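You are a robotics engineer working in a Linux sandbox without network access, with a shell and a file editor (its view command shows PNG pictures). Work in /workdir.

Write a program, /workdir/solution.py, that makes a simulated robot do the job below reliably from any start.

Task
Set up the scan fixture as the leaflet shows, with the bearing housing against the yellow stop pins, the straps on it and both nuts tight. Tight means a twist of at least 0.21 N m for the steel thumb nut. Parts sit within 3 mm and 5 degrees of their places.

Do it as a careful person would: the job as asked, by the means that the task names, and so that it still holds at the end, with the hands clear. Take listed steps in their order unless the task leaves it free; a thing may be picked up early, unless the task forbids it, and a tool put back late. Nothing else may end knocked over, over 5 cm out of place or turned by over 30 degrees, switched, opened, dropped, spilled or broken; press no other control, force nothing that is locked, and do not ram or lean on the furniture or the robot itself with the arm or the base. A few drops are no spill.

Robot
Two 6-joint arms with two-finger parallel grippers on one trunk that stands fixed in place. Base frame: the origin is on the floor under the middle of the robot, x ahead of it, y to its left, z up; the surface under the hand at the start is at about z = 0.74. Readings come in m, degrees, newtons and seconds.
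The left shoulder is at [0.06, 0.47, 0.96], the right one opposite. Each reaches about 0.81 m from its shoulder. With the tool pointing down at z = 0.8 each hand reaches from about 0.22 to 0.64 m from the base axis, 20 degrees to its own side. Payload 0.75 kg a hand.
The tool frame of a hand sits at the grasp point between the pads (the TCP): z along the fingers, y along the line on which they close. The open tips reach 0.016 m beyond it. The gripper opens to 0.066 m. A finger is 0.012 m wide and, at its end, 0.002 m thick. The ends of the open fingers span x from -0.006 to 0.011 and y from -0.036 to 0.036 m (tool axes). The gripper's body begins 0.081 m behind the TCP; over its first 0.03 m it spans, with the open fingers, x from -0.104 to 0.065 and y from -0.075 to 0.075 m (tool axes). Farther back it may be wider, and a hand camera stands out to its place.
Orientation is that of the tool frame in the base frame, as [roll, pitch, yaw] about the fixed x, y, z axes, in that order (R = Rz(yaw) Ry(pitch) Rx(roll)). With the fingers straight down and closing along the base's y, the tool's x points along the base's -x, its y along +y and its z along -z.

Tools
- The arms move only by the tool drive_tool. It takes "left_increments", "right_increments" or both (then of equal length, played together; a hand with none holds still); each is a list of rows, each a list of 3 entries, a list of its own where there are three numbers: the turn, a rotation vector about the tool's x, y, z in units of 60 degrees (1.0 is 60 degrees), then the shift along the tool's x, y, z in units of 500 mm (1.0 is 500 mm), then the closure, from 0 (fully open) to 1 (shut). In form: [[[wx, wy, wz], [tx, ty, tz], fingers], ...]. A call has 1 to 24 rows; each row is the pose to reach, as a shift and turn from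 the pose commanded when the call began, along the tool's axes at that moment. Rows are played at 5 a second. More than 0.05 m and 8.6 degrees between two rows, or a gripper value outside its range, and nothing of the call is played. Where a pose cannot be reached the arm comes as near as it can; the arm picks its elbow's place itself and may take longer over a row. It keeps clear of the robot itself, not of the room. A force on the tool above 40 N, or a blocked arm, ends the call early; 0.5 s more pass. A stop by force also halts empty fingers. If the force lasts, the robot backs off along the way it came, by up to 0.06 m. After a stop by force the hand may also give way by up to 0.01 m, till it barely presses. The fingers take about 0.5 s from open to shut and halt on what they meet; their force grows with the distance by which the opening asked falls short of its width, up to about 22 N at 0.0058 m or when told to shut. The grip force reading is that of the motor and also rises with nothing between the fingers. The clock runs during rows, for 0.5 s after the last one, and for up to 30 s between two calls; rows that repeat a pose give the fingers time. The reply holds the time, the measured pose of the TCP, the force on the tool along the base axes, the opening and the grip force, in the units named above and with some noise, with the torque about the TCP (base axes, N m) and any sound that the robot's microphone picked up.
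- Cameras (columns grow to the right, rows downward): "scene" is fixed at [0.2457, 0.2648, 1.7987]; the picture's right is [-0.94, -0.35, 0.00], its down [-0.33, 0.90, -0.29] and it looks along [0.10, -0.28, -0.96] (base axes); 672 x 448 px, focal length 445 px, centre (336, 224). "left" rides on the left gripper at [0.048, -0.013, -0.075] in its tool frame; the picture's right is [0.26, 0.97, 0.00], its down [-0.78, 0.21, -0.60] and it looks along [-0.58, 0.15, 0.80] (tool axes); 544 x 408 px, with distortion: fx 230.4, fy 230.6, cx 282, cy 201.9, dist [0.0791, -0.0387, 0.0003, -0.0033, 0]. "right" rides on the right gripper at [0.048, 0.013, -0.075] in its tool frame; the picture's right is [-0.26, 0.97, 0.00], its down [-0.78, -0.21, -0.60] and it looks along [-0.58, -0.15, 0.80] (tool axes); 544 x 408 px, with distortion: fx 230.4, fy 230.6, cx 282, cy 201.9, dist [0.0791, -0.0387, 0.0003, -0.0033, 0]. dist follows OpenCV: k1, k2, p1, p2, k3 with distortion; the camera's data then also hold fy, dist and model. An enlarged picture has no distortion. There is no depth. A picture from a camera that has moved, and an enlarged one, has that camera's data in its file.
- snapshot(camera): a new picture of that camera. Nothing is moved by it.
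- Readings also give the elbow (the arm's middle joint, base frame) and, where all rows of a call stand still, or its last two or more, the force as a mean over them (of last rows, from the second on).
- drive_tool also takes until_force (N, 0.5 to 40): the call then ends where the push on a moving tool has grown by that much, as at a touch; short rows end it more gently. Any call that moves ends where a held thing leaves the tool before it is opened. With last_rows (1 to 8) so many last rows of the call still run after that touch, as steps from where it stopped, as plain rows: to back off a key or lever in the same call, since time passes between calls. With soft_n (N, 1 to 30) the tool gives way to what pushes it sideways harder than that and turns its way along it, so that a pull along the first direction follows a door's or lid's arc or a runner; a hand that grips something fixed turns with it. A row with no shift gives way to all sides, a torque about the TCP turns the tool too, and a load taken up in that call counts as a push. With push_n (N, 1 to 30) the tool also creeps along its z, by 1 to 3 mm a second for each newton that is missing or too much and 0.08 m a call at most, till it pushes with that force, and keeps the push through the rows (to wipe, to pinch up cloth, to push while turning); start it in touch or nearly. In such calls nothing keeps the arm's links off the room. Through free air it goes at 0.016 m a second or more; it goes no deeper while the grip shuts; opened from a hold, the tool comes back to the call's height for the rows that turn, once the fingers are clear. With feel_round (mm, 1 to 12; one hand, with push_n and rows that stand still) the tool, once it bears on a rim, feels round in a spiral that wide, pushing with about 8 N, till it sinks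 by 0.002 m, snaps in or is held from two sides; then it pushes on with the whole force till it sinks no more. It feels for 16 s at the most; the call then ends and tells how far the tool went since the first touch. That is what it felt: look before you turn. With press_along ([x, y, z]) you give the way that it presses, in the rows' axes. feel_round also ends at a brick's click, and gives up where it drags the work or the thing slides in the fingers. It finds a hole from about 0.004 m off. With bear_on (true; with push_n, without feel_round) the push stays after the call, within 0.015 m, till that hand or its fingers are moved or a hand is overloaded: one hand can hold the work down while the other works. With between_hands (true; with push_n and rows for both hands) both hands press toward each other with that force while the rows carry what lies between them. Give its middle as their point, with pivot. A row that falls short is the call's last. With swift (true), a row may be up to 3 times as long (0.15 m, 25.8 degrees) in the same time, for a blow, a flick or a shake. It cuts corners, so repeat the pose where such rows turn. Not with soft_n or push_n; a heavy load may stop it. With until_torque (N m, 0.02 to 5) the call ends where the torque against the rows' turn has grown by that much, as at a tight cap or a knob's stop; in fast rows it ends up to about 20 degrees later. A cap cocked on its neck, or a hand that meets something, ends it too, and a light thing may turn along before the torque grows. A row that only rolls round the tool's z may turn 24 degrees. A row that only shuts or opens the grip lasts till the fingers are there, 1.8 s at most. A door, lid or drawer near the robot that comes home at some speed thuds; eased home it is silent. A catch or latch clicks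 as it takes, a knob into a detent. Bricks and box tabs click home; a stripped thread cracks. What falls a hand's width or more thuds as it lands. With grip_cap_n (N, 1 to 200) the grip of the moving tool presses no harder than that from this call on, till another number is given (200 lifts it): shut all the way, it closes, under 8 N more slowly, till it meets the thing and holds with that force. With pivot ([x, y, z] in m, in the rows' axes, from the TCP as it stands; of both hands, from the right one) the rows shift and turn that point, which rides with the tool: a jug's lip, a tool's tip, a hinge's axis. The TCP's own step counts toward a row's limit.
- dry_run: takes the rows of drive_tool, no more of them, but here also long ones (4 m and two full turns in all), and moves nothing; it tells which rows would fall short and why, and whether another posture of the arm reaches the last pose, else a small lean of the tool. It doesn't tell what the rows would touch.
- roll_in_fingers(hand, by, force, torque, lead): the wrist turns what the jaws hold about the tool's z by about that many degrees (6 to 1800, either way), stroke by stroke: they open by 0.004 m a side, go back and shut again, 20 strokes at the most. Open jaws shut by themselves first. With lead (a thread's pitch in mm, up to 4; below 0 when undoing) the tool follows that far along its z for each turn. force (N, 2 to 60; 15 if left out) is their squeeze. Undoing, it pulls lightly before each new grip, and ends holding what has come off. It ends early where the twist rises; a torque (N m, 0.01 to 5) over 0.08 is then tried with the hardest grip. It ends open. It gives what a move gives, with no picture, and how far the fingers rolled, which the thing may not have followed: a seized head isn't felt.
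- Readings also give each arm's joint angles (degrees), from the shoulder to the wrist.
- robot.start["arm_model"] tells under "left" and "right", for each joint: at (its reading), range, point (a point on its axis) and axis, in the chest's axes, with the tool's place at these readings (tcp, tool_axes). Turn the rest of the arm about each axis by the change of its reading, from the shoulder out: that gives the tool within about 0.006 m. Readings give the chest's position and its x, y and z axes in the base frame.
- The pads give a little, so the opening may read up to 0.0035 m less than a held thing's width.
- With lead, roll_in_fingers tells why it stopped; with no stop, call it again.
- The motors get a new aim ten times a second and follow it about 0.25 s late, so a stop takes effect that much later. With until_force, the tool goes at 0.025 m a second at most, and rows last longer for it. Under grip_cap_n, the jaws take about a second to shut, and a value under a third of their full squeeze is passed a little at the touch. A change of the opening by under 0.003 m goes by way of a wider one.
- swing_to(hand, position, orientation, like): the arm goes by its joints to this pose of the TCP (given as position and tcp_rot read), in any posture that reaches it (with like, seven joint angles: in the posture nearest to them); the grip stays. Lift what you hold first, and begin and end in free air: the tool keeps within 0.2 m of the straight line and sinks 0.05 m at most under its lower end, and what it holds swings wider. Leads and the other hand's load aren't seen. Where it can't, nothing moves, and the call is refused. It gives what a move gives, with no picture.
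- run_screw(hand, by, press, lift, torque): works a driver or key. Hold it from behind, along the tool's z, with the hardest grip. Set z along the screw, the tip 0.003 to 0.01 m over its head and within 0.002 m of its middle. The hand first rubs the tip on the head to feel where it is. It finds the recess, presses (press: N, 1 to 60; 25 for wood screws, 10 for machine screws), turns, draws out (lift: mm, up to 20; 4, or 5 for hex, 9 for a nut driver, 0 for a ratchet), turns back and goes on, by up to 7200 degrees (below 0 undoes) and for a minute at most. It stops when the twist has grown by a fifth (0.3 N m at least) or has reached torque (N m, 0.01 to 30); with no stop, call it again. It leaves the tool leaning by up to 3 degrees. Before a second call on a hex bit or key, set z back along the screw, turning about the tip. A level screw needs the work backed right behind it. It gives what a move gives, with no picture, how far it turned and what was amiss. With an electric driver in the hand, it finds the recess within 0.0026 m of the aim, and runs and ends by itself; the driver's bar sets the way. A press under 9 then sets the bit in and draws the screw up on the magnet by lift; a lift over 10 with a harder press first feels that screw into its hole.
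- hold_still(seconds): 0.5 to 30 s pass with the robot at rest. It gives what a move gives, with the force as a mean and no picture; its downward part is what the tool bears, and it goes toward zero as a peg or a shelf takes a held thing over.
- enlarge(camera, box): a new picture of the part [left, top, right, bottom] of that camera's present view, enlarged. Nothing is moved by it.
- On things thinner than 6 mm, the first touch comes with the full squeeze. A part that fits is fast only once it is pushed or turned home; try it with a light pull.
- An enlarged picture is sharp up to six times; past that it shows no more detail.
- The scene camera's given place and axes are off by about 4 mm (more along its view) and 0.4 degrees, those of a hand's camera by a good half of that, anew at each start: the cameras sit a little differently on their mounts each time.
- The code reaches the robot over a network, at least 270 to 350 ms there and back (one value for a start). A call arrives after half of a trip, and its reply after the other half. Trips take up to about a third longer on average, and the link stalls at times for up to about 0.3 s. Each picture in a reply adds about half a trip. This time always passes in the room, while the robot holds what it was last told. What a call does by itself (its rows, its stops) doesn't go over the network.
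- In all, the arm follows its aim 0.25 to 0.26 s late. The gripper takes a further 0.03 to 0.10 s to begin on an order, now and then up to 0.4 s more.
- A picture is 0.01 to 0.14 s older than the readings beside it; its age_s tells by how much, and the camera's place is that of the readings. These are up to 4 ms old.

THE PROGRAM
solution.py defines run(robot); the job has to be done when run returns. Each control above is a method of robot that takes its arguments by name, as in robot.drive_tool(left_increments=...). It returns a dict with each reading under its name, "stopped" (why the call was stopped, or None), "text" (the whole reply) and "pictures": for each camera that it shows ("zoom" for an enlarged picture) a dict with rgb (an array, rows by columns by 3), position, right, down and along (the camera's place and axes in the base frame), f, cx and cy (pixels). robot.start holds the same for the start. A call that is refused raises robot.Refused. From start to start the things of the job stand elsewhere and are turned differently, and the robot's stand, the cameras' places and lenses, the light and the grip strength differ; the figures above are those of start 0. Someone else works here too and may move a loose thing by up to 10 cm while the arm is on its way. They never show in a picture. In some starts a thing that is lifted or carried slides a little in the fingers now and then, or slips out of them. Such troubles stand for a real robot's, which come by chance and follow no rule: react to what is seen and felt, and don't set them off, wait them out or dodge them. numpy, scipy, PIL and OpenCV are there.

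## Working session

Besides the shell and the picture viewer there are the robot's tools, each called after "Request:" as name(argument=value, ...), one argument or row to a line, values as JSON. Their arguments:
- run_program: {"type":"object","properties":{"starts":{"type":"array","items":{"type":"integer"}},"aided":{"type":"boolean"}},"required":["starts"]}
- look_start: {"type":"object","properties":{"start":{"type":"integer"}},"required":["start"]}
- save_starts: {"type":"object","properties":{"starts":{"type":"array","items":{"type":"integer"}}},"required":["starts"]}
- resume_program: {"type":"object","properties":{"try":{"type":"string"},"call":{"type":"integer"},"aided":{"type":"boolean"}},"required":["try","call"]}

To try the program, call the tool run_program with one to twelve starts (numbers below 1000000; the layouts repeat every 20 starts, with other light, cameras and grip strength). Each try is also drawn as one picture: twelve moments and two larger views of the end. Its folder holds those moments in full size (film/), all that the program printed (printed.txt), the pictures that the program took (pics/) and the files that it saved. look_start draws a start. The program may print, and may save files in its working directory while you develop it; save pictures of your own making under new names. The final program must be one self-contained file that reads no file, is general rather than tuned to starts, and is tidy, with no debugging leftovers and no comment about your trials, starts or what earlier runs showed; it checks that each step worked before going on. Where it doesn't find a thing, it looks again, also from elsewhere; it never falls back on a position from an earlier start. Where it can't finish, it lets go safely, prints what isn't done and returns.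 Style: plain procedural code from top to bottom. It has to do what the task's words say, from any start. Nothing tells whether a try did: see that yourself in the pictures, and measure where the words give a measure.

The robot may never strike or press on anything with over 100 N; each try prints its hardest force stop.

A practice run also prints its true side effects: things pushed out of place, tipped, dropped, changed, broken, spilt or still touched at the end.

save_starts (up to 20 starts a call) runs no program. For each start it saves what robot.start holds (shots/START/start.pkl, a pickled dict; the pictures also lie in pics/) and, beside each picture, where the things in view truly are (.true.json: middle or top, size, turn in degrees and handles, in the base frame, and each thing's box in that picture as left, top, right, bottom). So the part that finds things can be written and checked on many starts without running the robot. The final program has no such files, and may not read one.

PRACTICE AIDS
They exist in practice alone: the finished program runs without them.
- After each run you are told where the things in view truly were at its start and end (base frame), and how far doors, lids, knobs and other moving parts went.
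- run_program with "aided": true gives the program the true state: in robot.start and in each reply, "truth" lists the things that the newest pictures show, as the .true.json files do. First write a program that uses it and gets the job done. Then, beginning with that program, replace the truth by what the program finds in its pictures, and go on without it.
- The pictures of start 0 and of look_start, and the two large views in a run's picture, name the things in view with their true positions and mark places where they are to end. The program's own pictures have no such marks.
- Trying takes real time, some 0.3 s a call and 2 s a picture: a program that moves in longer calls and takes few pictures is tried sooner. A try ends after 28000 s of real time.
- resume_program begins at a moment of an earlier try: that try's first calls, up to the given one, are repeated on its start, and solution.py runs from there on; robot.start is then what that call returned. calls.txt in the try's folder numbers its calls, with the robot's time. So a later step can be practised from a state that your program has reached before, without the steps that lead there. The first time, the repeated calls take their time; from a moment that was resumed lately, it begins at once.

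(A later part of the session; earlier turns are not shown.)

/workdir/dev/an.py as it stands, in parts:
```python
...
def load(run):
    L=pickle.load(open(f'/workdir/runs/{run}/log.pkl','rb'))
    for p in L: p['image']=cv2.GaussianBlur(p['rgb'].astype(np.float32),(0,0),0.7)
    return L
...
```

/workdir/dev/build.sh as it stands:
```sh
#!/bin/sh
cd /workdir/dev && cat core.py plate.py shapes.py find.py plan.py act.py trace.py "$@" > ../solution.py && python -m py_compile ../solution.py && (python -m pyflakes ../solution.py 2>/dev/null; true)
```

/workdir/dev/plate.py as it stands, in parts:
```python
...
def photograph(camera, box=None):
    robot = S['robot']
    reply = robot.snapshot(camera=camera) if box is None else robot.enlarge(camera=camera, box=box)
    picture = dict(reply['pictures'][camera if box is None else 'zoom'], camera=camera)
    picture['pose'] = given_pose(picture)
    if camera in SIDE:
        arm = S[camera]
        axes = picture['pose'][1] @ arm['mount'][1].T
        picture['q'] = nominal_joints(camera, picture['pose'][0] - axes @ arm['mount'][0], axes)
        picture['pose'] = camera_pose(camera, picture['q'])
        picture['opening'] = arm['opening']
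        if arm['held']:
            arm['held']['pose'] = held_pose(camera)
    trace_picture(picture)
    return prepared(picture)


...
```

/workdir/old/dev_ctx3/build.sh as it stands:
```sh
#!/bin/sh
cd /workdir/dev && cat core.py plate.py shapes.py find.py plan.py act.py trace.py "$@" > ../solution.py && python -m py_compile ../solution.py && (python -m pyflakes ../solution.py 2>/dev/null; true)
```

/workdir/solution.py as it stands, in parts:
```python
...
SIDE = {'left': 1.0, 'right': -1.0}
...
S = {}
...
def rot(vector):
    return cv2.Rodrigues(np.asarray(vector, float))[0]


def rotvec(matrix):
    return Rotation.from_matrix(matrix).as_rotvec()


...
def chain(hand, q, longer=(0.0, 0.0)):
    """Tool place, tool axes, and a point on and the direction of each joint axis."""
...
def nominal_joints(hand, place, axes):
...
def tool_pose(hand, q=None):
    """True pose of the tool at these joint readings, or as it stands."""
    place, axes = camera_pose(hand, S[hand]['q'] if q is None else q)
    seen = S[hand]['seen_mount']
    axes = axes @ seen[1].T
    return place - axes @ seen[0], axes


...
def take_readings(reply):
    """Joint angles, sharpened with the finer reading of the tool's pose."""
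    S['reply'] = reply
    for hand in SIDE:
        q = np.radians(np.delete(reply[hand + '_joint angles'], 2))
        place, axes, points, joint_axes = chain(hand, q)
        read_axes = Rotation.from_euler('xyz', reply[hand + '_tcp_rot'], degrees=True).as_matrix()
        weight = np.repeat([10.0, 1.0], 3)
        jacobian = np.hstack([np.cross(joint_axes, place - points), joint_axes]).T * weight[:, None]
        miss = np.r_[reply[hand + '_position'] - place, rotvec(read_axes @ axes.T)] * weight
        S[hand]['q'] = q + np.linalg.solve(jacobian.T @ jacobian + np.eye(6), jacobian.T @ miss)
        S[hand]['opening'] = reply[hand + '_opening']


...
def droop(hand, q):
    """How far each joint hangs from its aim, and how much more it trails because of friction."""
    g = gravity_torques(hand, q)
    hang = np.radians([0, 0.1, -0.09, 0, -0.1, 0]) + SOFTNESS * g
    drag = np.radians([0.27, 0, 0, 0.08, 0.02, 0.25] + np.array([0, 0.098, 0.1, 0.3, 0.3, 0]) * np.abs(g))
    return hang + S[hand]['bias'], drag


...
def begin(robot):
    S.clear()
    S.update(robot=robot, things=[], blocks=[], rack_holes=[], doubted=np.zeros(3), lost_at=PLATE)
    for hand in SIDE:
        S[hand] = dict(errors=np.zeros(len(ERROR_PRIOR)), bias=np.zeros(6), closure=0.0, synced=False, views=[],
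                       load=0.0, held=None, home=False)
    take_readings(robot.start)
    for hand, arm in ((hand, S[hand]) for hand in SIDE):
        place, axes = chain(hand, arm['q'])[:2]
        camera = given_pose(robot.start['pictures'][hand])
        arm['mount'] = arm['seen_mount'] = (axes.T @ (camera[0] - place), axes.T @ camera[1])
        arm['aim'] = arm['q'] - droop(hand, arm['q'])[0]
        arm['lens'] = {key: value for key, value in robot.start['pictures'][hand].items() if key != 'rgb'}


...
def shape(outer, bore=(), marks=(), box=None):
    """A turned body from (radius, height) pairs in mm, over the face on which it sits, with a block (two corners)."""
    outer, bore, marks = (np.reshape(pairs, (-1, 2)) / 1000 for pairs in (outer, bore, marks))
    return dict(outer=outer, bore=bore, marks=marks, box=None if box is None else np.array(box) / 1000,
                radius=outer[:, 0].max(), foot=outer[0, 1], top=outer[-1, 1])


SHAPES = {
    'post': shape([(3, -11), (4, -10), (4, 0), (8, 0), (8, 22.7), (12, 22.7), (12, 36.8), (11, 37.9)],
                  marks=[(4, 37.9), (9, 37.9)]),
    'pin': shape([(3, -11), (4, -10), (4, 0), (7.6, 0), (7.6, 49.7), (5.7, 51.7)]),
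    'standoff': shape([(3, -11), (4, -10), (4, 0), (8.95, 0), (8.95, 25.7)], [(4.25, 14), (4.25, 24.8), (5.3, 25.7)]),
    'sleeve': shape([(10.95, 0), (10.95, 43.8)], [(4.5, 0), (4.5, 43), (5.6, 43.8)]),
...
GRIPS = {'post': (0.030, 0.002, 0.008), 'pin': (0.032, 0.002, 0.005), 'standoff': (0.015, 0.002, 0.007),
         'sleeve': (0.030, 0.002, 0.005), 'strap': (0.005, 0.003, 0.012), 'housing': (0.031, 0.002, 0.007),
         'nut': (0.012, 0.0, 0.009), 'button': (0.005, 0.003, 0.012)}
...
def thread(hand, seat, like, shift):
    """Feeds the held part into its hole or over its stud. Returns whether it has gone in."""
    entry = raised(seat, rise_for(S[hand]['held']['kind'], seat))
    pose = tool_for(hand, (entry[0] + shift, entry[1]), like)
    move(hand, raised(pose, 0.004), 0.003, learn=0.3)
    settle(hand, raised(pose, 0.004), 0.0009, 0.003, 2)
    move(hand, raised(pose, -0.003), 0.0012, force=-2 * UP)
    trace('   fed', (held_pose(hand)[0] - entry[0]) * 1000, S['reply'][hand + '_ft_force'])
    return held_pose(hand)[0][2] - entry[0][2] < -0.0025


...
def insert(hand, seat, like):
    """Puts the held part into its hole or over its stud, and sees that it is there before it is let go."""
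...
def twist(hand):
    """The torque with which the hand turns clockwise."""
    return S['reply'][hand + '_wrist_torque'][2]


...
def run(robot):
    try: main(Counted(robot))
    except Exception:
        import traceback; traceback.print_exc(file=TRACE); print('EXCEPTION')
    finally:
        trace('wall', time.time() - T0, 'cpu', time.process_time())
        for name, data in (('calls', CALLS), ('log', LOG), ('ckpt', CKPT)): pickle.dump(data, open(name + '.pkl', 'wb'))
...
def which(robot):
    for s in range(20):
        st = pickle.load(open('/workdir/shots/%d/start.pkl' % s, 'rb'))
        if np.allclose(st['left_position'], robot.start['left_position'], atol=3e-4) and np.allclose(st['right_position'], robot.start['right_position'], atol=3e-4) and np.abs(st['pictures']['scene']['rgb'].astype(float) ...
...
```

```bash
cd /workdir; cat > dev/mock.py <<'E'
"""Offline dry run of the control flow: ideal arm, stubbed vision."""
import sys, os, pickle, numpy as np
os.makedirs('/tmp/mock', exist_ok=True); os.chdir('/tmp/mock')
exec(open('/workdir/solution.py').read())
class Refused(Exception): pass
class Mock:
    Refused = Refused
    def __init__(self, s):
        self.start = pickle.load(open('/workdir/shots/%d/start.pkl' % s, 'rb')); self.t = 0; self.start['truth'] = []
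        self.cmd = {h: (np.array(self.start[h + '_position']), Rotation.from_euler('xyz', self.start[h + '_tcp_rot'], degrees=True).as_matrix()) for h in SIDE}
        self.open = {h: 0.066 for h in SIDE}; self.tw = 0; self.turned = 0; self.minq5 = 9
    def q(self, h):
        q = nominal_joints(h, *self.cmd[h]); return q + (droop(h, q)[0] - S[h]['bias'] if S.get(h, {}).get('aim') is not None else 0)
    def reply(self, stopped=None):
        r = dict(t=self.t, stopped=stopped, text='', pictures={})
        for h in SIDE:
            q = self.q(h); p, R = chain(h, q)[:2]
            r.update({h + '_position': p, h + '_tcp_rot': Rotation.from_matrix(R).as_euler('xyz', degrees=True), h + '_opening': self.open[h], h + '_joint angles': np.insert(np.degrees(q), 2, 0), h + '_ft_force': [0, 0, 0], h + '_wrist_torque': [0, 0, self.tw]})
        return r
    def drive_tool(self, left_increments=None, right_increments=None, until_torque=None, **k):
        h = 'left' if left_increments else 'right'; rows = left_increments or right_increments
        assert 1 <= len(rows) <= 24
        p0, R0 = self.cmd[h]; last = (p0, R0)
        for w, t, g in rows:
            new = p0 + R0 @ np.array(t) * 0.5, R0 @ rot(np.radians(np.array(w) * 60))
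            turn = rotvec(last[1].T @ new[1])
            assert np.linalg.norm(new[0] - last[0]) < 0.05 and np.degrees(np.linalg.norm(turn)) < (24 if np.hypot(*turn[:2]) < 1e-3 else 8.6) and 0 <= g <= 1
            q = nominal_joints(h, *new); self.minq5 = min(self.minq5, q[4])
            if q[4] > 2.2 or q[4] < 0.15 or abs(q[5]) > 3.1 or abs(q[3]) > 3.1 or np.abs(q - nominal_joints(h, *last)).max() > 0.6: print('JOINTS', S.get('tag'), np.degrees(q))
            last = new
        self.cmd[h] = last; self.t += 0.2 * len(rows) + 0.9
        near = S[h]['held'] or min(S['things'], key=lambda t: np.linalg.norm(t['pose'][0] + t['pose'][1][:, 2] * GRIPS.get(t['kind'], [9])[0] - tool_pose(h)[0]), default=None)
        self.open[h] = (1 - g) * 0.066 if g < 1 else 2 * SHAPES[near['kind']]['radius'] - 0.001
        self.turned += bool(until_torque); self.tw = 0.5 if self.turned % 8 == 0 and self.turned else 0.1
        return self.reply('torque' if until_torque and self.turned % 8 == 0 else None)
    def swing_to(self, hand, position, orientation):
        self.cmd[hand] = np.array(position), Rotation.from_euler('xyz', orientation, degrees=True).as_matrix(); self.t += 1.5; return self.reply()
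    def hold_still(self, seconds): return self.reply()
    def snapshot(self, camera, box=None):
        p = dict(self.start['pictures'][camera]); self.t += 0.6
        if box: assert 0 <= box[0] < box[2] <= p['rgb'].shape[1] + 1e-6 and 0 <= box[1] < box[3] <= p['rgb'].shape[0] + 1e-6, box
        if camera in SIDE:
            P, R = chain(camera, self.q(camera))[:2]; o, A = S[camera]['mount']; A = R @ A
            p.update(position=P + R @ o, right=A[:, 0], down=A[:, 1], along=A[:, 2])
        return dict(self.reply(), pictures={camera: p, 'zoom': p})
    enlarge = snapshot
s = int(sys.argv[1]); state = pickle.load(open('/workdir/runs/012_start%d/ckpt.pkl' % s, 'rb'))[0]['state']
_locate = locate
def locate(pictures, part, *a, **k):
    _locate(pictures, part, *a, **k); return dict(part, match=0.9)
def learn_from_plate(p, rough=False): S[p['camera']]['views'].append(0); return True
def find_fingers(p): return 0.6, S[p['camera']]['mount']
def looks_right(*a): return True
def take_stock(p, kind, middle):
    if not S.get('got ' + kind): S['things'] += [t for t in state['things'] if t['kind'] == kind]; S['got ' + kind] = 1
if len(sys.argv) > 2: exec(sys.argv[2])
m = Mock(s); run(m); print('t', m.t, 'min q5', m.minq5)
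E
time python dev/mock.py 0; grep -v "miss\|in hand\|shut" /tmp/mock/trace.txt | tail -75 | cut -c1-160
```

```text
EXCEPTION
t 6.9 min q5 1.3325120675012987
   0.0 start 0 /tmp/mock
Traceback (most recent call last):
  File "<string>", line 1668, in run
  File "<string>", line 1724, in main
  File "<string>", line 1629, in prepare
  File "<string>", line 1169, in calibrate_fingers
  File "<string>", line 369, in photograph
   6.3 wall 0.050362348556518555 cpu 0.565428661
real	0m0.441s
user	0m0.600s
sys	0m0.028s
```

```bash
cd /workdir; tail -22 /tmp/mock/trace.txt | cut -c1-200; wc -l solution.py dev/*.py | tail -30 | tr '\n' ' '
```

```text
   0.0 start 0 /tmp/mock
Traceback (most recent call last):
  File "<string>", line 1668, in run
  File "<string>", line 1724, in main
  File "<string>", line 1629, in prepare
  File "<string>", line 1169, in calibrate_fingers
  File "<string>", line 369, in photograph
TypeError: trace_picture() missing 1 required positional argument: 'reply'
   6.3 wall 0.050362348556518555 cpu 0.565428661
  1741 solution.py    532 dev/act.py      9 dev/an.py    316 dev/core.py     48 dev/e1.py     61 dev/e2.py     55 dev/e3.py     31 dev/e4.py     27 dev/e5.py     21 dev/e6.py     11 dev/e7.py     28 dev/e8.py     47 dev/e9.py    200 dev/find.py     50 dev/fingerfit.py     42 dev/kin.py     57 dev/mock.py     15 dev/off.py    206 dev/plan.py     21 dev/plantest.py    230 dev/plate.py     83 dev/plate0.py    149 dev/shapes.py     61 dev/trace.py     25 dev/vis0.py   4066 total 
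```

```bash
cd /workdir; sed -i 's/    trace_picture(picture)$/    trace_picture(picture, reply)/' dev/plate.py; grep -n "rack_holes\|swing refused\|np.clip(S\[hand\]\['q'\] - q" dev/core.py | cut -c1-120; dev/build.sh e9.py; time python dev/mock.py 0; grep -v "miss\|in hand\|shut" /tmp/mock/trace.txt | tail -70 | cut -c1-150
```

```text
223:        S[hand]['bias'] = np.clip(S[hand]['bias'] + learn * np.clip(S[hand]['q'] - q, -0.01, 0.01), -0.012, 0.012)
294:        trace('swing refused', refusal)
305:    S.update(robot=robot, things=[], blocks=[], rack_holes=[], doubted=np.zeros(3), lost_at=PLATE)
t 5033.600000000027 min q5 0.1793874442191312
4736.4    held off [ 14.26 -28.27   3.28]
4749.9    fed [ -2.8   -5.29 -16.9 ] [0, 0, 0]
4752.0    pressed [0.37 3.85 8.32] [0, 0, 0]
4754.3    pressed [-10.22 -10.07 -28.57] [0, 0, 0]
4754.3    held off [ 14.35 -28.57   3.31]
4767.8    fed [ -6.05   0.04 -17.02] [0, 0, 0]
4769.9    pressed [ 3.52 -1.45  8.16] [0, 0, 0]
4772.2    pressed [-13.75  -4.32 -28.72] [0, 0, 0]
4772.2    held off [ 14.41 -28.72   3.32]
4782.7    fed [ -3.32  -4.07 -17.71] [0, 0, 0]
4784.8    pressed [-3.22  1.84  3.11] [0, 0, 0]
4786.9    pressed [ -6.76  -7.72 -23.19] [0, 0, 0]
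4786.9    held off [ 10.26 -23.19   2.51]
4800.0    fed [ -5.64  -0.95 -15.7 ] [0, 0, 0]
4802.1    pressed [ -2.65  -5.07 -15.13] [0, 0, 0]
4802.1    held off [  5.72 -15.13   1.37]
4811.6    fed [ -5.33  -0.73 -17.64] [0, 0, 0]
4813.7    pressed [-0.1  -3.38  3.18] [0, 0, 0]
4815.8    pressed [-10.21  -2.05 -23.12] [0, 0, 0]
4815.8    held off [ 10.41 -23.12   2.5 ]
4828.9    fed [ -3.46  -4.2  -15.38] [0, 0, 0]
4831.0    pressed [ -5.86   0.27 -15.07] [0, 0, 0]
4831.0    held off [  5.87 -15.07   1.36]
4843.5    fed [ -2.75  -4.36 -16.28] [0, 0, 0]
4845.6    pressed [-0.9   3.1   6.28] [0, 0, 0]
4847.7    pressed [ -6.53  -8.13 -23.56] [0, 0, 0]
4847.7    held off [ 10.43 -23.56   2.53]
4860.8    fed [ -5.33  -0.58 -16.62] [0, 0, 0]
4862.9    pressed [ 3.27 -1.77  7.63] [0, 0, 0]
4865.2    pressed [-13.17  -3.85 -27.85] [0, 0, 0]
4865.2    held off [ 13.73 -27.85   3.18]
4875.7    fed [ -3.03  -2.92 -17.81] [0, 0, 0]
4877.8    pressed [-2.88  1.24  3.05] [0, 0, 0]
4879.9    pressed [ -6.87  -7.58 -23.25] [0, 0, 0]
4879.9    held off [ 10.23 -23.25   2.51]
4890.2    fed [ -4.15  -2.52 -17.5 ] [0, 0, 0]
4892.3    pressed [-1.34 -1.32  3.32] [0, 0, 0]
4894.4    pressed [ -9.03  -3.98 -22.98] [0, 0, 0]
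4894.4    held off [  9.87 -22.98   2.49]
4907.5    fed [ -3.65  -4.79 -14.81] [0, 0, 0]
4909.6    pressed [ -5.71   0.06 -14.98] [0, 0, 0]
4909.6    held off [  5.71 -14.98   1.35]
4922.1    fed [ -4.85  -2.72 -15.94] [0, 0, 0]
4924.2    pressed [ -4.25  -2.4  -15.2 ] [0, 0, 0]
4924.2    held off [  4.88 -15.2    1.37]
4928.3 TROUBLE the post does not go in
4933.1 == checkpoint 19 (19, 'post') call 2295
4936.8 take right post lean 0 at [ 381.38 -248.74  761.  ] moved [0. 0. 0.] 0.9
4957.0    fed [ -5.56  -1.14 -12.98] [0, 0, 0]
4959.1    pressed [4.11 0.24 6.19] [0, 0, 0]
4961.2    pressed [ -9.5   -4.46 -18.16] [0, 0, 0]
4961.2    held off [ 10.49 -18.16   2.24]
4973.9    fed [ -2.37  -5.21 -13.34] [0, 0, 0]
4976.0    pressed [1.18 4.14 6.67] [0, 0, 0]
4978.3    pressed [ -6.21  -8.66 -18.52] [0, 0, 0]
4978.3    held off [ 10.66 -18.52   2.28]
4991.0    fed [ -5.6   -1.46 -13.52] [0, 0, 0]
4993.1    pressed [4.29 0.4  6.54] [0, 0, 0]
4995.4    pressed [ -9.7   -4.62 -18.7 ] [0, 0, 0]
4995.4    held off [ 10.74 -18.7    2.3 ]
5005.1    fed [ -2.64  -3.83 -13.24] [0, 0, 0]
5007.2    pressed [-2.35  1.46  3.43] [0, 0, 0]
5009.3    pressed [ -3.14  -5.84 -15.1 ] [0, 0, 0]
5009.3    held off [  6.63 -15.1    1.6 ]
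5021.6    fed [ -5.59  -2.73 -13.24] [0, 0, 0]
5023.7    pressed [ 0.28 -2.95 -7.35] [0, 0, 0]
5023.7    held off [ 2.96 -7.35  0.58]
5028.5    sits [0. 0. 0.] [0. 0. 0.] 0.9
5033.0 END []
5033.0 wall 66.87549495697021 cpu 65.241029511
real	1m7.500s
user	1m3.182s
sys	0m2.285s
```

```bash
cd /workdir; python - <<'E'
p='/workdir/dev/mock.py'; s=open(p).read()
s=s.replace("if len(sys.argv) > 2:","""_droop, _follow = droop, follow
def droop(h, q): return _droop(h, q)[0], np.zeros(6)
def follow(*a, force=None, **k): return _follow(*a, force=None if force is None else force * 0, **k)
if len(sys.argv) > 2:""")
open(p,'w').write(s)
E
time python dev/mock.py 0; grep -v "miss\|in hand\|shut" /tmp/mock/trace.txt | tail -95 | cut -c1-130 | grep -v "fed\|pressed\|held off\|sits"
```

```text
t 1202.9999999999977 min q5 0.18575480969678151
 596.2 take left strap lean 6 at [310.  30. 740.] moved [0. 0. 0.] 0.9
 620.5 == checkpoint 13 (13, 'strap') call 304
 629.9 take right strap lean 18 at [ 661.65 -329.11  739.95] moved [0. 0. 0.] 0.9
 660.5 take right strap lean 6 at [340. -30. 740.] moved [0. 0. 0.] 0.9
 688.3 == checkpoint 14 (14, 'nut') call 335
 694.0 take right nut lean 0 at [ 539.76 -434.28  739.98] moved [0. 0. 0.] 0.9
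 725.8 take left nut lean 3 at [380.   0. 740.] moved [0. 0. 0.] 0.9
 776.4    stroke -149 0.1 0.0258 [ 0.74 -0.45 22.55]
 786.6    stroke -149 0.1 0.0258 [ 0.74 -0.45 22.55]
 796.8    stroke -149 0.1 0.0258 [ 0.74 -0.45 22.55]
 807.0    stroke -149 0.1 0.0258 [ 0.74 -0.45 22.55]
 817.2    stroke -149 0.1 0.0258 [ 0.74 -0.45 22.55]
 827.4    stroke -149 0.1 0.0258 [ 0.74 -0.45 22.55]
 837.6    stroke -149 0.1 0.0258 [ 0.74 -0.45 22.55]
 847.8 stopped left torque
 847.8    stroke -149 0.5 0.0258 [ 0.74 -0.45 22.55]
 862.9    bite [0.  0.5] [-4.49  0.3  21.99] [0, 0, 0] []
 868.3    bite [0.  0.5] [-4.49  0.3  21.99] [0, 0, 0] []
 874.6 == checkpoint 15 (15, 'nut') call 425
 883.0 take right nut lean 3 at [ 521.11 -370.87  739.98] moved [0. 0. 0.] 0.9
 941.7    stroke 149 0.1 0.0258 [ 0.6   0.63 22.55]
 951.9    stroke 149 0.1 0.0258 [ 0.6   0.63 22.55]
 962.1    stroke 149 0.1 0.0258 [ 0.6   0.63 22.55]
 972.3    stroke 149 0.1 0.0258 [ 0.6   0.63 22.55]
 982.5    stroke 149 0.1 0.0258 [ 0.6   0.63 22.55]
 992.7    stroke 149 0.1 0.0258 [ 0.6   0.63 22.55]
1002.9    stroke 149 0.1 0.0258 [ 0.6   0.63 22.55]
1013.1 stopped right torque
1013.1    stroke 149 0.5 0.0258 [ 0.6   0.63 22.55]
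1028.2    bite [0.  0.5] [-4.49  0.3  21.99] [0, 0, 0] []
1033.6    bite [0.  0.5] [-4.49  0.3  21.99] [0, 0, 0] []
1039.9 == checkpoint 16 (16, 'post') call 507
1044.2 take right post lean 0 at [ 354.34 -341.21  761.02] moved [0. 0. 0.] 0.9
1078.9 take left post lean 45 at [ 480. -120.  756.] moved [0. 0. 0.] 0.9
1104.4 == checkpoint 17 (17, 'post') call 538
1113.0 take right post lean 42 at [ 367.96 -294.95  761.01] moved [0. 0. 0.] 0.9
1138.9 == checkpoint 18 (18, 'post') call 554
1143.6 take right post lean 27 at [ 394.92 -202.5   761.01] moved [0. 0. 0.] 0.9
1168.7 == checkpoint 19 (19, 'post') call 569
1173.2 take right post lean 0 at [ 381.38 -248.74  761.  ] moved [0. 0. 0.] 0.9
1202.4 END []
1202.4 wall 33.80203056335449 cpu 34.13491983
real	0m34.409s
user	0m33.434s
sys	0m0.825s
```

```bash
cd /workdir; time python dev/mock.py 0 "which=lambda r:1"; tail -5 /tmp/mock/trace.txt | cut -c1-130; python dev/mock.py 7 "which=lambda r:5"; tail -3 /tmp/mock/trace.txt | cut -c1-130
```

```text
t 502.800000000001 min q5 0.1857548430227066
 488.5    miss [-0.05  0.01 -0.06]
 489.6    shut 42.0
 501.0 LIES housing from [597.74 292.97 763.51] []
 501.0 END []
 501.0 wall 16.10810351371765 cpu 16.537188006
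t 738.6000000000018 min q5 0.29367548025753176
 736.8 LIES post from [ 338.79 -229.98  841.76] []
 736.8 END []
 736.8 wall 35.651310443878174 cpu 35.668662394
real	0m16.618s
user	0m16.068s
sys	0m0.612s
```

Request:
run_program(
  starts=[1,3,5,6,7,10,11,13,28,29,32,36],
  aided=true,
)

```text
start 1: the program ran to its end; ended at 884 s after 419 calls; force stops 0; side effects: none; picture: runs/018_start1/film.png
truly, at the start (base frame, m): red standoff middle [0.495, 0.336, 0.769], turned -107.0 degrees; rest button middle [0.447, 0.351, 0.762], turned -107.0 degrees; yellow stop pin middle [0.531, -0.216, 0.781], turned -104.0 degrees; red standoff middle [0.48, 0.29, 0.769], turned -107.0 degrees; rest button middle [0.433, 0.305, 0.762], turned -107.0 degrees; yellow stop pin middle [0.52, -0.263, 0.781], turned -104.0 degrees; red standoff middle [0.466, 0.244, 0.769], turned -107.0 degrees; rest button middle [0.418, 0.259, 0.762], turned -107.0 degrees; yellow stop pin middle [0.508, -0.309, 0.781], turned -104.0 degrees; white target post middle [0.483, -0.204, 0.774], turned -104.0 degrees; white target post middle [0.471, -0.25, 0.774], turned -104.0 degrees; white target post middle [0.459, -0.297, 0.774], turned -104.0 degrees; white target post middle [0.448, -0.343, 0.774], turned -104.0 degrees; bearing housing middle [0.643, 0.29, 0.76], turned -82.0 degrees; clamp sleeve middle [0.588, -0.215, 0.762], turned -93.0 degrees; green clamp strap middle [0.652, -0.234, 0.745], turned -105.0 degrees
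truly, at the end (base frame, m): red standoff middle [0.502, 0.222, 0.758], turned -106.0 degrees; rest button middle [0.549, 0.081, 0.764], turned -119.0 degrees; yellow stop pin middle [0.531, -0.216, 0.781], turned -105.0 degrees; red standoff middle [0.447, 0.203, 0.749], turned 87.0 degrees; rest button middle [0.442, 0.304, 0.769], turned -99.0 degrees; yellow stop pin middle [0.443, -0.162, 0.748], turned -65.0 degrees; red standoff middle [0.49, 0.197, 0.749], turned -145.0 degrees; rest button middle [0.436, 0.256, 0.769], turned -103.0 degrees; yellow stop pin middle [0.491, -0.173, 0.748], turned 76.0 degrees; white target post middle [0.483, -0.204, 0.774], turned -97.0 degrees; white target post middle [0.462, -0.271, 0.771], turned -45.0 degrees; white target post middle [0.467, -0.105, 0.78], turned -104.0 degrees; white target post middle [0.418, -0.329, 0.763], turned -61.0 degrees; bearing housing middle [0.643, 0.291, 0.76], turned -81.0 degrees; clamp sleeve middle [0.519, -0.157, 0.751], turned -92.0 degrees; green clamp strap middle [0.619, -0.211, 0.745], turned -104.0 degrees

start 3: the program ran to its end; ended at 868 s after 421 calls; force stops 0; side effects: none; picture: runs/018_start3/film.png
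truly, at the start (base frame, m): red standoff middle [0.426, 0.177, 0.769], turned -103.0 degrees; rest button middle [0.377, 0.188, 0.762], turned -103.0 degrees; yellow stop pin middle [0.509, -0.244, 0.781], turned -92.0 degrees; red standoff middle [0.415, 0.13, 0.769], turned -103.0 degrees; rest button middle [0.366, 0.141, 0.762], turned -103.0 degrees; yellow stop pin middle [0.507, -0.292, 0.781], turned -92.0 degrees; red standoff middle [0.404, 0.083, 0.769], turned -103.0 degrees; rest button middle [0.355, 0.095, 0.762], turned -103.0 degrees; yellow stop pin middle [0.505, -0.34, 0.781], turned -92.0 degrees; white target post middle [0.459, -0.242, 0.774], turned -92.0 degrees; white target post middle [0.457, -0.29, 0.774], turned -92.0 degrees; white target post middle [0.455, -0.338, 0.774], turned -92.0 degrees; white target post middle [0.453, -0.386, 0.774], turned -92.0 degrees; bearing housing middle [0.602, 0.286, 0.76], turned -77.0 degrees; clamp sleeve middle [0.697, -0.141, 0.762], turned -127.0 degrees; green clamp strap middle [0.705, -0.22, 0.745], turned -106.0 degrees
truly, at the end (base frame, m): red standoff middle [0.426, 0.177, 0.769], turned -117.0 degrees; rest button middle [0.442, 0.109, 0.748], turned -117.0 degrees; yellow stop pin middle [0.521, -0.245, 0.785], turned -102.0 degrees; red standoff middle [0.416, 0.129, 0.769], turned -103.0 degrees; rest button middle [0.367, 0.141, 0.762], turned -103.0 degrees; yellow stop pin middle [0.52, -0.197, 0.748], turned 124.0 degrees; red standoff middle [0.562, -0.022, 0.774], turned 169.0 degrees; rest button middle [0.357, 0.098, 0.767], turned -104.0 degrees; yellow stop pin middle [0.463, -0.202, 0.748], turned 89.0 degrees; white target post middle [0.459, -0.194, 0.761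], turned 21.0 degrees; white target post middle [0.575, -0.345, 0.764], turned -127.0 degrees; white target post middle [0.293, -0.354, 0.75], turned -132.0 degrees; bearing housing middle [0.585, 0.18, 0.771], turned -81.0 degrees; clamp sleeve middle [0.687, -0.15, 0.751], turned -37.0 degrees; green clamp strap middle [0.544, -0.375, 0.757], turned 159.0 degrees; clamp sleeve middle [0.621, -0.22, 0.751], turned -57.0 degrees

start 5: the program ran to its end; ended at 946 s after 467 calls; force stops 0; side effects: none; picture: runs/018_start5/film.png
truly, at the start (base frame, m): red standoff middle [0.426, 0.194, 0.769], turned -103.0 degrees; rest button middle [0.377, 0.205, 0.762], turned -103.0 degrees; yellow stop pin middle [0.444, -0.238, 0.781], turned -76.0 degrees; red standoff middle [0.415, 0.147, 0.769], turned -103.0 degrees; rest button middle [0.367, 0.158, 0.762], turned -103.0 degrees; yellow stop pin middle [0.455, -0.285, 0.781], turned -76.0 degrees; red standoff middle [0.405, 0.1, 0.769], turned -103.0 degrees; rest button middle [0.356, 0.111, 0.762], turned -103.0 degrees; yellow stop pin middle [0.467, -0.331, 0.781], turned -76.0 degrees; white target post middle [0.396, -0.25, 0.774], turned -76.0 degrees; white target post middle [0.407, -0.296, 0.774], turned -76.0 degrees; white target post middle [0.418, -0.343, 0.774], turned -76.0 degrees; white target post middle [0.429, -0.39, 0.774], turned -76.0 degrees; bearing housing middle [0.624, 0.307, 0.76], turned -58.0 degrees; clamp sleeve middle [0.549, -0.184, 0.762], turned -75.0 degrees; green clamp strap middle [0.671, -0.197, 0.745], turned -125.0 degrees
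truly, at the end (base frame, m): yellow stop pin middle [0.638, -0.04, 0.776], turned -131.0 degrees; yellow stop pin middle [0.639, 0.04, 0.777], turned -72.0 degrees; yellow stop pin middle [0.598, 0.081, 0.777], turned -37.0 degrees; white target post middle [0.511, -0.263, 0.75], turned -138.0 degrees; white target post middle [0.293, -0.323, 0.75], turned -77.0 degrees; white target post middle [0.437, -0.189, 0.764], turned -75.0 degrees; white target post middle [0.375, -0.212, 0.75], turned -88.0 degrees; bearing housing middle [0.559, 0.001, 0.814], turned -90.0 degrees; clamp sleeve middle [0.518, 0.1, 0.778], turned -32.0 degrees; green clamp strap middle [0.424, -0.046, 0.745], turned -151.0 degrees; clamp sleeve middle [0.518, -0.1, 0.778], turned -48.0 degrees; steel thumb nut middle [0.603, -0.315, 0.748], turned -87.0 degrees; steel thumb nut middle [0.485, -0.108, 0.764], turned -71.0 degrees; long peg block middle [0.437, -0.314, 0.75], turned -76.0 degrees; short peg block middle [0.391, 0.152, 0.75], turned -103.0 degrees

start 6: the program ran to its end; ended at 1186 s after 548 calls; force stops 0; side effects: none; picture: runs/018_start6/film.png
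truly, at the start (base frame, m): red standoff middle [0.459, 0.324, 0.769], turned -58.0 degrees; rest button middle [0.417, 0.298, 0.762], turned -58.0 degrees; yellow stop pin middle [0.444, -0.223, 0.781], turned -76.0 degrees; red standoff middle [0.484, 0.284, 0.769], turned -58.0 degrees; rest button middle [0.442, 0.257, 0.762], turned -58.0 degrees; yellow stop pin middle [0.455, -0.27, 0.781], turned -76.0 degrees; red standoff middle [0.51, 0.243, 0.769], turned -58.0 degrees; rest button middle [0.467, 0.216, 0.762], turned -58.0 degrees; yellow stop pin middle [0.467, -0.316, 0.781], turned -76.0 degrees; white target post middle [0.395, -0.235, 0.774], turned -76.0 degrees; white target post middle [0.407, -0.282, 0.774], turned -76.0 degrees; white target post middle [0.418, -0.328, 0.774], turned -76.0 degrees; white target post middle [0.43, -0.375, 0.774], turned -76.0 degrees; bearing housing middle [0.643, 0.239, 0.76], turned -88.0 degrees; clamp sleeve middle [0.606, -0.183, 0.762], turned -97.0 degrees; green clamp strap middle [0.676, -0.212, 0.745], turned -112.0 degrees
truly, at the end (base frame, m): yellow stop pin middle [0.639, -0.04, 0.777], turned -42.0 degrees; yellow stop pin middle [0.641, 0.039, 0.777], turned -80.0 degrees; yellow stop pin middle [0.598, 0.082, 0.777], turned -38.0 degrees; white target post middle [0.452, -0.221, 0.785], turned -72.0 degrees; white target post middle [0.492, -0.221, 0.764], turned -89.0 degrees; white target post middle [0.493, -0.276, 0.764], turned -135.0 degrees; white target post middle [0.464, -0.112, 0.78], turned -75.0 degrees; bearing housing middle [0.556, 0.002, 0.814], turned -99.0 degrees; clamp sleeve middle [0.518, -0.1, 0.778], turned -86.0 degrees; green clamp strap middle [0.674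, -0.189, 0.745], turned -120.0 degrees; clamp sleeve middle [0.518, 0.1, 0.778], turned -69.0 degrees; green clamp strap middle [0.57, -0.231, 0.745], turned -81.0 degrees; steel thumb nut middle [0.523, -0.266, 0.748], turned -90.0 degrees; steel thumb nut middle [0.52, -0.368, 0.748], turned -120.0 degrees; long peg block middle [0.437, -0.299, 0.75], turned -76.0 degrees; short peg block middle [0.463, 0.27, 0.75], turned -58.0 degrees

start 7: the program ran to its end; ended at 1698 s after 813 calls; force stops 0; side effects: none; picture: runs/018_start7/film.png
truly, at the start (base frame, m): red standoff middle [0.437, 0.284, 0.769], turned -86.0 degrees; rest button middle [0.387, 0.28, 0.762], turned -86.0 degrees; yellow stop pin middle [0.428, -0.171, 0.781], turned -120.0 degrees; red standoff middle [0.44, 0.236, 0.769], turned -86.0 degrees; rest button middle [0.39, 0.233, 0.762], turned -86.0 degrees; yellow stop pin middle [0.404, -0.213, 0.781], turned -120.0 degrees; red standoff middle [0.443, 0.188, 0.769], turned -86.0 degrees; rest button middle [0.393, 0.185, 0.762], turned -86.0 degrees; yellow stop pin middle [0.38, -0.255, 0.781], turned -120.0 degrees; white target post middle [0.385, -0.147, 0.774], turned -120.0 degrees; white target post middle [0.361, -0.188, 0.774], turned -120.0 degrees; white target post middle [0.337, -0.23, 0.774], turned -120.0 degrees; white target post middle [0.313, -0.272, 0.774], turned -120.0 degrees; bearing housing middle [0.622, 0.288, 0.76], turned -103.0 degrees; clamp sleeve middle [0.585, -0.221, 0.762], turned -61.0 degrees; green clamp strap middle [0.651, -0.234, 0.745], turned -117.0 degrees
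truly, at the end (base frame, m): yellow stop pin middle [0.598, 0.08, 0.776], turned -99.0 degrees; red standoff middle [0.518, -0.04, 0.763], turned -62.0 degrees; yellow stop pin middle [0.638, -0.04, 0.776], turned -144.0 degrees; red standoff middle [0.518, 0.04, 0.763], turned -63.0 degrees; yellow stop pin middle [0.64, 0.04, 0.777], turned -124.0 degrees; white target post middle [0.638, 0.12, 0.769], turned -89.0 degrees; white target post middle [0.478, 0.12, 0.769], turned -65.0 degrees; white target post middle [0.478, -0.12, 0.769], turned -129.0 degrees; white target post middle [0.638, -0.12, 0.769], turned -166.0 degrees; bearing housing middle [0.558, 0.0, 0.814], turned -93.0 degrees; clamp sleeve middle [0.518, -0.1, 0.778], turned -47.0 degrees; green clamp strap middle [0.517, 0.082, 0.805], turned -91.0 degrees; clamp sleeve middle [0.518, 0.1, 0.778], turned -55.0 degrees; green clamp strap middle [0.518, -0.082, 0.805], turned 89.0 degrees; steel thumb nut middle [0.518, -0.1, 0.818], turned -69.0 degrees; steel thumb nut middle [0.518, 0.1, 0.818], turned -69.0 degrees

start 10: the program ran to its end; ended at 1544 s after 785 calls; force stops 0; side effects: none; picture: runs/018_start10/film.png
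truly, at the start (base frame, m): red standoff middle [0.493, 0.307, 0.769], turned -92.0 degrees; rest button middle [0.443, 0.309, 0.762], turned -92.0 degrees; yellow stop pin middle [0.416, -0.175, 0.781], turned -106.0 degrees; red standoff middle [0.491, 0.259, 0.769], turned -92.0 degrees; rest button middle [0.441, 0.261, 0.762], turned -92.0 degrees; yellow stop pin middle [0.403, -0.221, 0.781], turned -106.0 degrees; red standoff middle [0.489, 0.211, 0.769], turned -92.0 degrees; rest button middle [0.439, 0.213, 0.762], turned -92.0 degrees; yellow stop pin middle [0.39, -0.267, 0.781], turned -106.0 degrees; white target post middle [0.368, -0.161, 0.774], turned -106.0 degrees; white target post middle [0.355, -0.207, 0.774], turned -106.0 degrees; white target post middle [0.342, -0.254, 0.774], turned -106.0 degrees; white target post middle [0.328, -0.3, 0.774], turned -106.0 degrees; bearing housing middle [0.637, 0.282, 0.76], turned -86.0 degrees; clamp sleeve middle [0.609, -0.214, 0.762], turned -92.0 degrees; green clamp strap middle [0.68, -0.217, 0.745], turned -105.0 degrees
truly, at the end (base frame, m): yellow stop pin middle [0.638, -0.04, 0.776], turned -136.0 degrees; yellow stop pin middle [0.598, 0.08, 0.777], turned -70.0 degrees; yellow stop pin middle [0.639, 0.04, 0.777], turned -104.0 degrees; white target post middle [0.638, 0.12, 0.769], turned -73.0 degrees; white target post middle [0.478, 0.12, 0.769], turned -132.0 degrees; white target post middle [0.478, -0.12, 0.769], turned -104.0 degrees; white target post middle [0.638, -0.12, 0.769], turned -147.0 degrees; bearing housing middle [0.559, 0.001, 0.814], turned -90.0 degrees; clamp sleeve middle [0.518, -0.1, 0.778], turned -83.0 degrees; green clamp strap middle [0.517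, 0.081, 0.805], turned -92.0 degrees; clamp sleeve middle [0.518, 0.1, 0.778], turned -52.0 degrees; green clamp strap middle [0.501, -0.092, 0.805], turned 154.0 degrees; steel thumb nut middle [0.518, 0.1, 0.818], turned -50.0 degrees; steel thumb nut middle [0.518, -0.1, 0.818], turned -95.0 degrees; long peg block middle [0.372, -0.237, 0.75], turned -106.0 degrees; short peg block middle [0.466, 0.26, 0.75], turned -92.0 degrees

start 11: the program ran to its end; ended at 1260 s after 636 calls; force stops 0; side effects: none; picture: runs/018_start11/film.png
truly, at the start (base frame, m): red standoff middle [0.469, 0.328, 0.769], turned -92.0 degrees; rest button middle [0.419, 0.33, 0.762], turned -92.0 degrees; yellow stop pin middle [0.402, -0.082, 0.781], turned -79.0 degrees; red standoff middle [0.468, 0.28, 0.769], turned -92.0 degrees; rest button middle [0.418, 0.282, 0.762], turned -92.0 degrees; yellow stop pin middle [0.411, -0.129, 0.781], turned -79.0 degrees; red standoff middle [0.466, 0.232, 0.769], turned -92.0 degrees; rest button middle [0.416, 0.234, 0.762], turned -92.0 degrees; yellow stop pin middle [0.42, -0.177, 0.781], turned -79.0 degrees; white target post middle [0.353, -0.092, 0.774], turned -79.0 degrees; white target post middle [0.362, -0.139, 0.774], turned -79.0 degrees; white target post middle [0.371, -0.186, 0.774], turned -79.0 degrees; white target post middle [0.381, -0.233, 0.774], turned -79.0 degrees; bearing housing middle [0.614, 0.302, 0.76], turned -81.0 degrees; clamp sleeve middle [0.553, -0.173, 0.762], turned -94.0 degrees; green clamp strap middle [0.684, -0.227, 0.745], turned -102.0 degrees
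truly, at the end (base frame, m): yellow stop pin middle [0.638, 0.04, 0.776], turned -48.0 degrees; yellow stop pin middle [0.598, 0.081, 0.777], turned -55.0 degrees; yellow stop pin middle [0.638, -0.04, 0.776], turned -47.0 degrees; white target post middle [0.638, 0.12, 0.769], turned -46.0 degrees; white target post middle [0.478, 0.12, 0.769], turned -75.0 degrees; white target post middle [0.478, -0.12, 0.769], turned -81.0 degrees; white target post middle [0.638, -0.12, 0.769], turned -124.0 degrees; bearing housing middle [0.558, 0.002, 0.814], turned -90.0 degrees; clamp sleeve middle [0.519, -0.1, 0.778], turned -107.0 degrees; green clamp strap middle [0.517, 0.081, 0.805], turned -92.0 degrees; clamp sleeve middle [0.518, 0.1, 0.778], turned -49.0 degrees; green clamp strap middle [0.502, -0.089, 0.805], turned 143.0 degrees; steel thumb nut middle [0.518, 0.1, 0.818], turned -25.0 degrees; steel thumb nut middle [0.518, -0.1, 0.818], turned -61.0 degrees; short peg block middle [0.442, 0.282, 0.75], turned -92.0 degrees; long peg block middle [0.391, -0.158, 0.75], turned -79.0 degrees

start 13: the program ran to its end; ended at 1643 s after 817 calls; force stops 0; side effects: none; picture: runs/018_start13/film.png
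truly, at the start (base frame, m): red standoff middle [0.421, 0.321, 0.769], turned -68.0 degrees; rest button middle [0.374, 0.303, 0.762], turned -68.0 degrees; yellow stop pin middle [0.4, -0.146, 0.781], turned -80.0 degrees; red standoff middle [0.439, 0.277, 0.769], turned -68.0 degrees; rest button middle [0.392, 0.258, 0.762], turned -68.0 degrees; yellow stop pin middle [0.409, -0.193, 0.781], turned -80.0 degrees; red standoff middle [0.456, 0.232, 0.769], turned -68.0 degrees; rest button middle [0.41, 0.214, 0.762], turned -68.0 degrees; yellow stop pin middle [0.417, -0.241, 0.781], turned -80.0 degrees; white target post middle [0.351, -0.155, 0.774], turned -80.0 degrees; white target post middle [0.359, -0.202, 0.774], turned -80.0 degrees; white target post middle [0.368, -0.249, 0.774], turned -80.0 degrees; white target post middle [0.376, -0.296, 0.774], turned -80.0 degrees; bearing housing middle [0.601, 0.274, 0.76], turned -66.0 degrees; clamp sleeve middle [0.559, -0.191, 0.762], turned -64.0 degrees; green clamp strap middle [0.658, -0.22, 0.745], turned -96.0 degrees
truly, at the end (base frame, m): yellow stop pin middle [0.638, 0.04, 0.776], turned -57.0 degrees; yellow stop pin middle [0.64, -0.039, 0.777], turned -50.0 degrees; yellow stop pin middle [0.598, 0.081, 0.776], turned -52.0 degrees; white target post middle [0.638, 0.12, 0.769], turned -46.0 degrees; white target post middle [0.478, -0.12, 0.769], turned -82.0 degrees; white target post middle [0.638, -0.119, 0.769], turned -124.0 degrees; white target post middle [0.478, 0.12, 0.769], turned -86.0 degrees; bearing housing middle [0.556, -0.007, 0.814], turned -82.0 degrees; clamp sleeve middle [0.518, 0.1, 0.778], turned -21.0 degrees; green clamp strap middle [0.429, -0.033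, 0.745], turned -116.0 degrees; clamp sleeve middle [0.518, -0.1, 0.778], turned -92.0 degrees; green clamp strap middle [0.51, -0.083, 0.805], turned 113.0 degrees; steel thumb nut middle [0.518, 0.1, 0.818], turned -83.0 degrees; steel thumb nut middle [0.518, -0.1, 0.818], turned -57.0 degrees; short peg block middle [0.415, 0.267, 0.75], turned -68.0 degrees; long peg block middle [0.388, -0.221, 0.75], turned -80.0 degrees

start 28: the program ran to its end; ended at 1459 s after 714 calls; force stops 0; side effects: none; picture: runs/018_start28/film.png
truly, at the start (base frame, m): red standoff middle [0.527, 0.332, 0.769], turned -95.0 degrees; rest button middle [0.478, 0.336, 0.762], turned -95.0 degrees; yellow stop pin middle [0.428, -0.198, 0.781], turned -86.0 degrees; red standoff middle [0.523, 0.284, 0.769], turned -95.0 degrees; rest button middle [0.473, 0.288, 0.762], turned -95.0 degrees; yellow stop pin middle [0.431, -0.246, 0.781], turned -86.0 degrees; red standoff middle [0.519, 0.236, 0.769], turned -95.0 degrees; rest button middle [0.469, 0.24, 0.762], turned -95.0 degrees; yellow stop pin middle [0.435, -0.294, 0.781], turned -86.0 degrees; white target post middle [0.378, -0.202, 0.774], turned -86.0 degrees; white target post middle [0.381, -0.249, 0.774], turned -86.0 degrees; white target post middle [0.385, -0.297, 0.774], turned -86.0 degrees; white target post middle [0.388, -0.345, 0.774], turned -86.0 degrees; bearing housing middle [0.653, 0.246, 0.76], turned -90.0 degrees; clamp sleeve middle [0.579, -0.186, 0.762], turned -62.0 degrees; green clamp strap middle [0.584, -0.273, 0.745], turned -84.0 degrees
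truly, at the end (base frame, m): yellow stop pin middle [0.638, -0.04, 0.776], turned -56.0 degrees; yellow stop pin middle [0.598, 0.081, 0.777], turned -62.0 degrees; red standoff middle [0.598, 0.0, 0.763], turned -128.0 degrees; yellow stop pin middle [0.638, 0.04, 0.776], turned -79.0 degrees; white target post middle [0.638, 0.12, 0.769], turned -73.0 degrees; white target post middle [0.478, -0.12, 0.769], turned -81.0 degrees; white target post middle [0.638, -0.12, 0.769], turned -122.0 degrees; white target post middle [0.478, 0.12, 0.769], turned -92.0 degrees; bearing housing middle [0.558, 0.002, 0.814], turned -90.0 degrees; clamp sleeve middle [0.518, -0.099, 0.778], turned -51.0 degrees; green clamp strap middle [0.518, 0.081, 0.805], turned -90.0 degrees; clamp sleeve middle [0.519, 0.1, 0.778], turned -26.0 degrees; green clamp strap middle [0.518, -0.081, 0.805], turned 90.0 degrees; steel thumb nut middle [0.518, -0.1, 0.818], turned -81.0 degrees; steel thumb nut middle [0.518, 0.1, 0.818], turned -77.0 degrees; long peg block middle [0.408, -0.272, 0.75], turned -86.0 degrees

start 29: the program ran to its end; ended at 1473 s after 706 calls; force stops 0; side effects: none; picture: runs/018_start29/film.png
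truly, at the start (base frame, m): red standoff middle [0.482, 0.305, 0.769], turned -89.0 degrees; rest button middle [0.432, 0.304, 0.762], turned -89.0 degrees; yellow stop pin middle [0.407, -0.173, 0.781], turned -77.0 degrees; red standoff middle [0.484, 0.257, 0.769], turned -89.0 degrees; rest button middle [0.434, 0.256, 0.762], turned -89.0 degrees; yellow stop pin middle [0.418, -0.22, 0.781], turned -77.0 degrees; red standoff middle [0.485, 0.209, 0.769], turned -89.0 degrees; rest button middle [0.435, 0.208, 0.762], turned -89.0 degrees; yellow stop pin middle [0.429, -0.267, 0.781], turned -77.0 degrees; white target post middle [0.358, -0.184, 0.774], turned -77.0 degrees; white target post middle [0.369, -0.231, 0.774], turned -77.0 degrees; white target post middle [0.38, -0.278, 0.774], turned -77.0 degrees; white target post middle [0.391, -0.325, 0.774], turned -77.0 degrees; bearing housing middle [0.64, 0.31, 0.76], turned -97.0 degrees; clamp sleeve middle [0.495, -0.218, 0.762], turned -75.0 degrees; green clamp strap middle [0.626, -0.207, 0.745], turned -71.0 degrees
truly, at the end (base frame, m): yellow stop pin middle [0.638, 0.04, 0.776], turned -59.0 degrees; yellow stop pin middle [0.638, -0.04, 0.776], turned -117.0 degrees; red standoff middle [0.598, 0.0, 0.763], turned -110.0 degrees; yellow stop pin middle [0.598, 0.08, 0.777], turned -43.0 degrees; white target post middle [0.638, 0.12, 0.769], turned -63.0 degrees; white target post middle [0.478, -0.12, 0.769], turned -75.0 degrees; white target post middle [0.638, -0.12, 0.769], turned -116.0 degrees; white target post middle [0.478, 0.12, 0.769], turned -77.0 degrees; bearing housing middle [0.558, 0.001, 0.814], turned -91.0 degrees; clamp sleeve middle [0.518, 0.099, 0.778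], turned -31.0 degrees; green clamp strap middle [0.519, -0.081, 0.805], turned 90.0 degrees; clamp sleeve middle [0.518, -0.1, 0.778], turned -82.0 degrees; green clamp strap middle [0.518, 0.081, 0.805], turned -90.0 degrees; steel thumb nut middle [0.518, 0.1, 0.818], turned -115.0 degrees; steel thumb nut middle [0.518, -0.1, 0.818], turned -88.0 degrees; long peg block middle [0.399, -0.249, 0.75], turned -77.0 degrees

start 32: the program ran to its end; ended at 1532 s after 721 calls; force stops 1, the hardest at 40 N; side effects: none; picture: runs/018_start32/film.png
truly, at the start (base frame, m): red standoff middle [0.493, 0.305, 0.769], turned -69.0 degrees; rest button middle [0.446, 0.287, 0.762], turned -69.0 degrees; yellow stop pin middle [0.421, -0.215, 0.781], turned -120.0 degrees; red standoff middle [0.51, 0.26, 0.769], turned -69.0 degrees; rest button middle [0.463, 0.242, 0.762], turned -69.0 degrees; yellow stop pin middle [0.397, -0.257, 0.781], turned -120.0 degrees; red standoff middle [0.527, 0.215, 0.769], turned -69.0 degrees; rest button middle [0.48, 0.197, 0.762], turned -69.0 degrees; yellow stop pin middle [0.373, -0.299, 0.781], turned -120.0 degrees; white target post middle [0.378, -0.19, 0.774], turned -120.0 degrees; white target post middle [0.354, -0.232, 0.774], turned -120.0 degrees; white target post middle [0.33, -0.274, 0.774], turned -120.0 degrees; white target post middle [0.306, -0.315, 0.774], turned -120.0 degrees; bearing housing middle [0.656, 0.268, 0.76], turned -90.0 degrees; clamp sleeve middle [0.576, -0.207, 0.762], turned -73.0 degrees; green clamp strap middle [0.649, -0.211, 0.745], turned -77.0 degrees
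truly, at the end (base frame, m): red standoff middle [0.598, 0.0, 0.763], turned -52.0 degrees; yellow stop pin middle [0.638, -0.04, 0.776], turned -140.0 degrees; yellow stop pin middle [0.598, 0.081, 0.777], turned -104.0 degrees; yellow stop pin middle [0.638, 0.04, 0.776], turned -124.0 degrees; white target post middle [0.638, 0.12, 0.769], turned -107.0 degrees; white target post middle [0.478, 0.12, 0.769], turned -134.0 degrees; white target post middle [0.478, -0.12, 0.769], turned -116.0 degrees; white target post middle [0.638, -0.12, 0.769], turned -81.0 degrees; bearing housing middle [0.558, 0.001, 0.814], turned -91.0 degrees; clamp sleeve middle [0.518, 0.1, 0.778], turned -27.0 degrees; green clamp strap middle [0.519, -0.08, 0.805], turned 90.0 degrees; clamp sleeve middle [0.519, -0.1, 0.778], turned -78.0 degrees; green clamp strap middle [0.517, 0.081, 0.805], turned -91.0 degrees; steel thumb nut middle [0.518, 0.1, 0.818], turned -110.0 degrees; steel thumb nut middle [0.518, -0.1, 0.818], turned -64.0 degrees; long peg block middle [0.364, -0.265, 0.75], turned -120.0 degrees

start 36: the program ran to its end; ended at 1950 s after 913 calls; force stops 0; side effects: fx target0 is still touched; fx strap1 is still touched; picture: runs/018_start36/film.png
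truly, at the start (base frame, m): red standoff middle [0.411, 0.279, 0.769], turned -60.0 degrees; rest button middle [0.368, 0.254, 0.762], turned -60.0 degrees; yellow stop pin middle [0.501, -0.196, 0.781], turned -88.0 degrees; red standoff middle [0.435, 0.237, 0.769], turned -60.0 degrees; rest button middle [0.391, 0.213, 0.762], turned -60.0 degrees; yellow stop pin middle [0.502, -0.244, 0.781], turned -88.0 degrees; red standoff middle [0.459, 0.196, 0.769], turned -60.0 degrees; rest button middle [0.415, 0.171, 0.762], turned -60.0 degrees; yellow stop pin middle [0.504, -0.292, 0.781], turned -88.0 degrees; white target post middle [0.451, -0.198, 0.774], turned -88.0 degrees; white target post middle [0.452, -0.246, 0.774], turned -88.0 degrees; white target post middle [0.454, -0.294, 0.774], turned -88.0 degrees; white target post middle [0.456, -0.342, 0.774], turned -88.0 degrees; bearing housing middle [0.599, 0.303, 0.76], turned -85.0 degrees; clamp sleeve middle [0.562, -0.222, 0.762], turned -65.0 degrees; green clamp strap middle [0.622, -0.203, 0.745], turned -97.0 degrees
truly, at the end (base frame, m): yellow stop pin middle [0.641, -0.039, 0.777], turned -55.0 degrees; red standoff middle [0.518, 0.04, 0.763], turned -40.0 degrees; yellow stop pin middle [0.598, 0.082, 0.777], turned -55.0 degrees; red standoff middle [0.518, -0.04, 0.763], turned -36.0 degrees; yellow stop pin middle [0.64, 0.04, 0.777], turned -79.0 degrees; white target post middle [0.478, -0.119, 0.814], turned -70.0 degrees; white target post middle [0.638, -0.12, 0.769], turned -116.0 degrees; white target post middle [0.478, 0.12, 0.769], turned -85.0 degrees; white target post middle [0.478, -0.032, 0.776], turned -83.0 degrees; bearing housing middle [0.562, 0.003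, 0.814], turned -89.0 degrees; clamp sleeve middle [0.518, -0.1, 0.778], turned -55.0 degrees; green clamp strap middle [0.518, 0.082, 0.805], turned -90.0 degrees; clamp sleeve middle [0.518, 0.1, 0.778], turned -43.0 degrees; green clamp strap middle [0.499, -0.102, 0.805], turned -176.0 degrees; steel thumb nut middle [0.518, 0.1, 0.818], turned -55.0 degrees; steel thumb nut middle [0.518, -0.1, 0.818], turned -143.0 degrees
EXCEPTION
```

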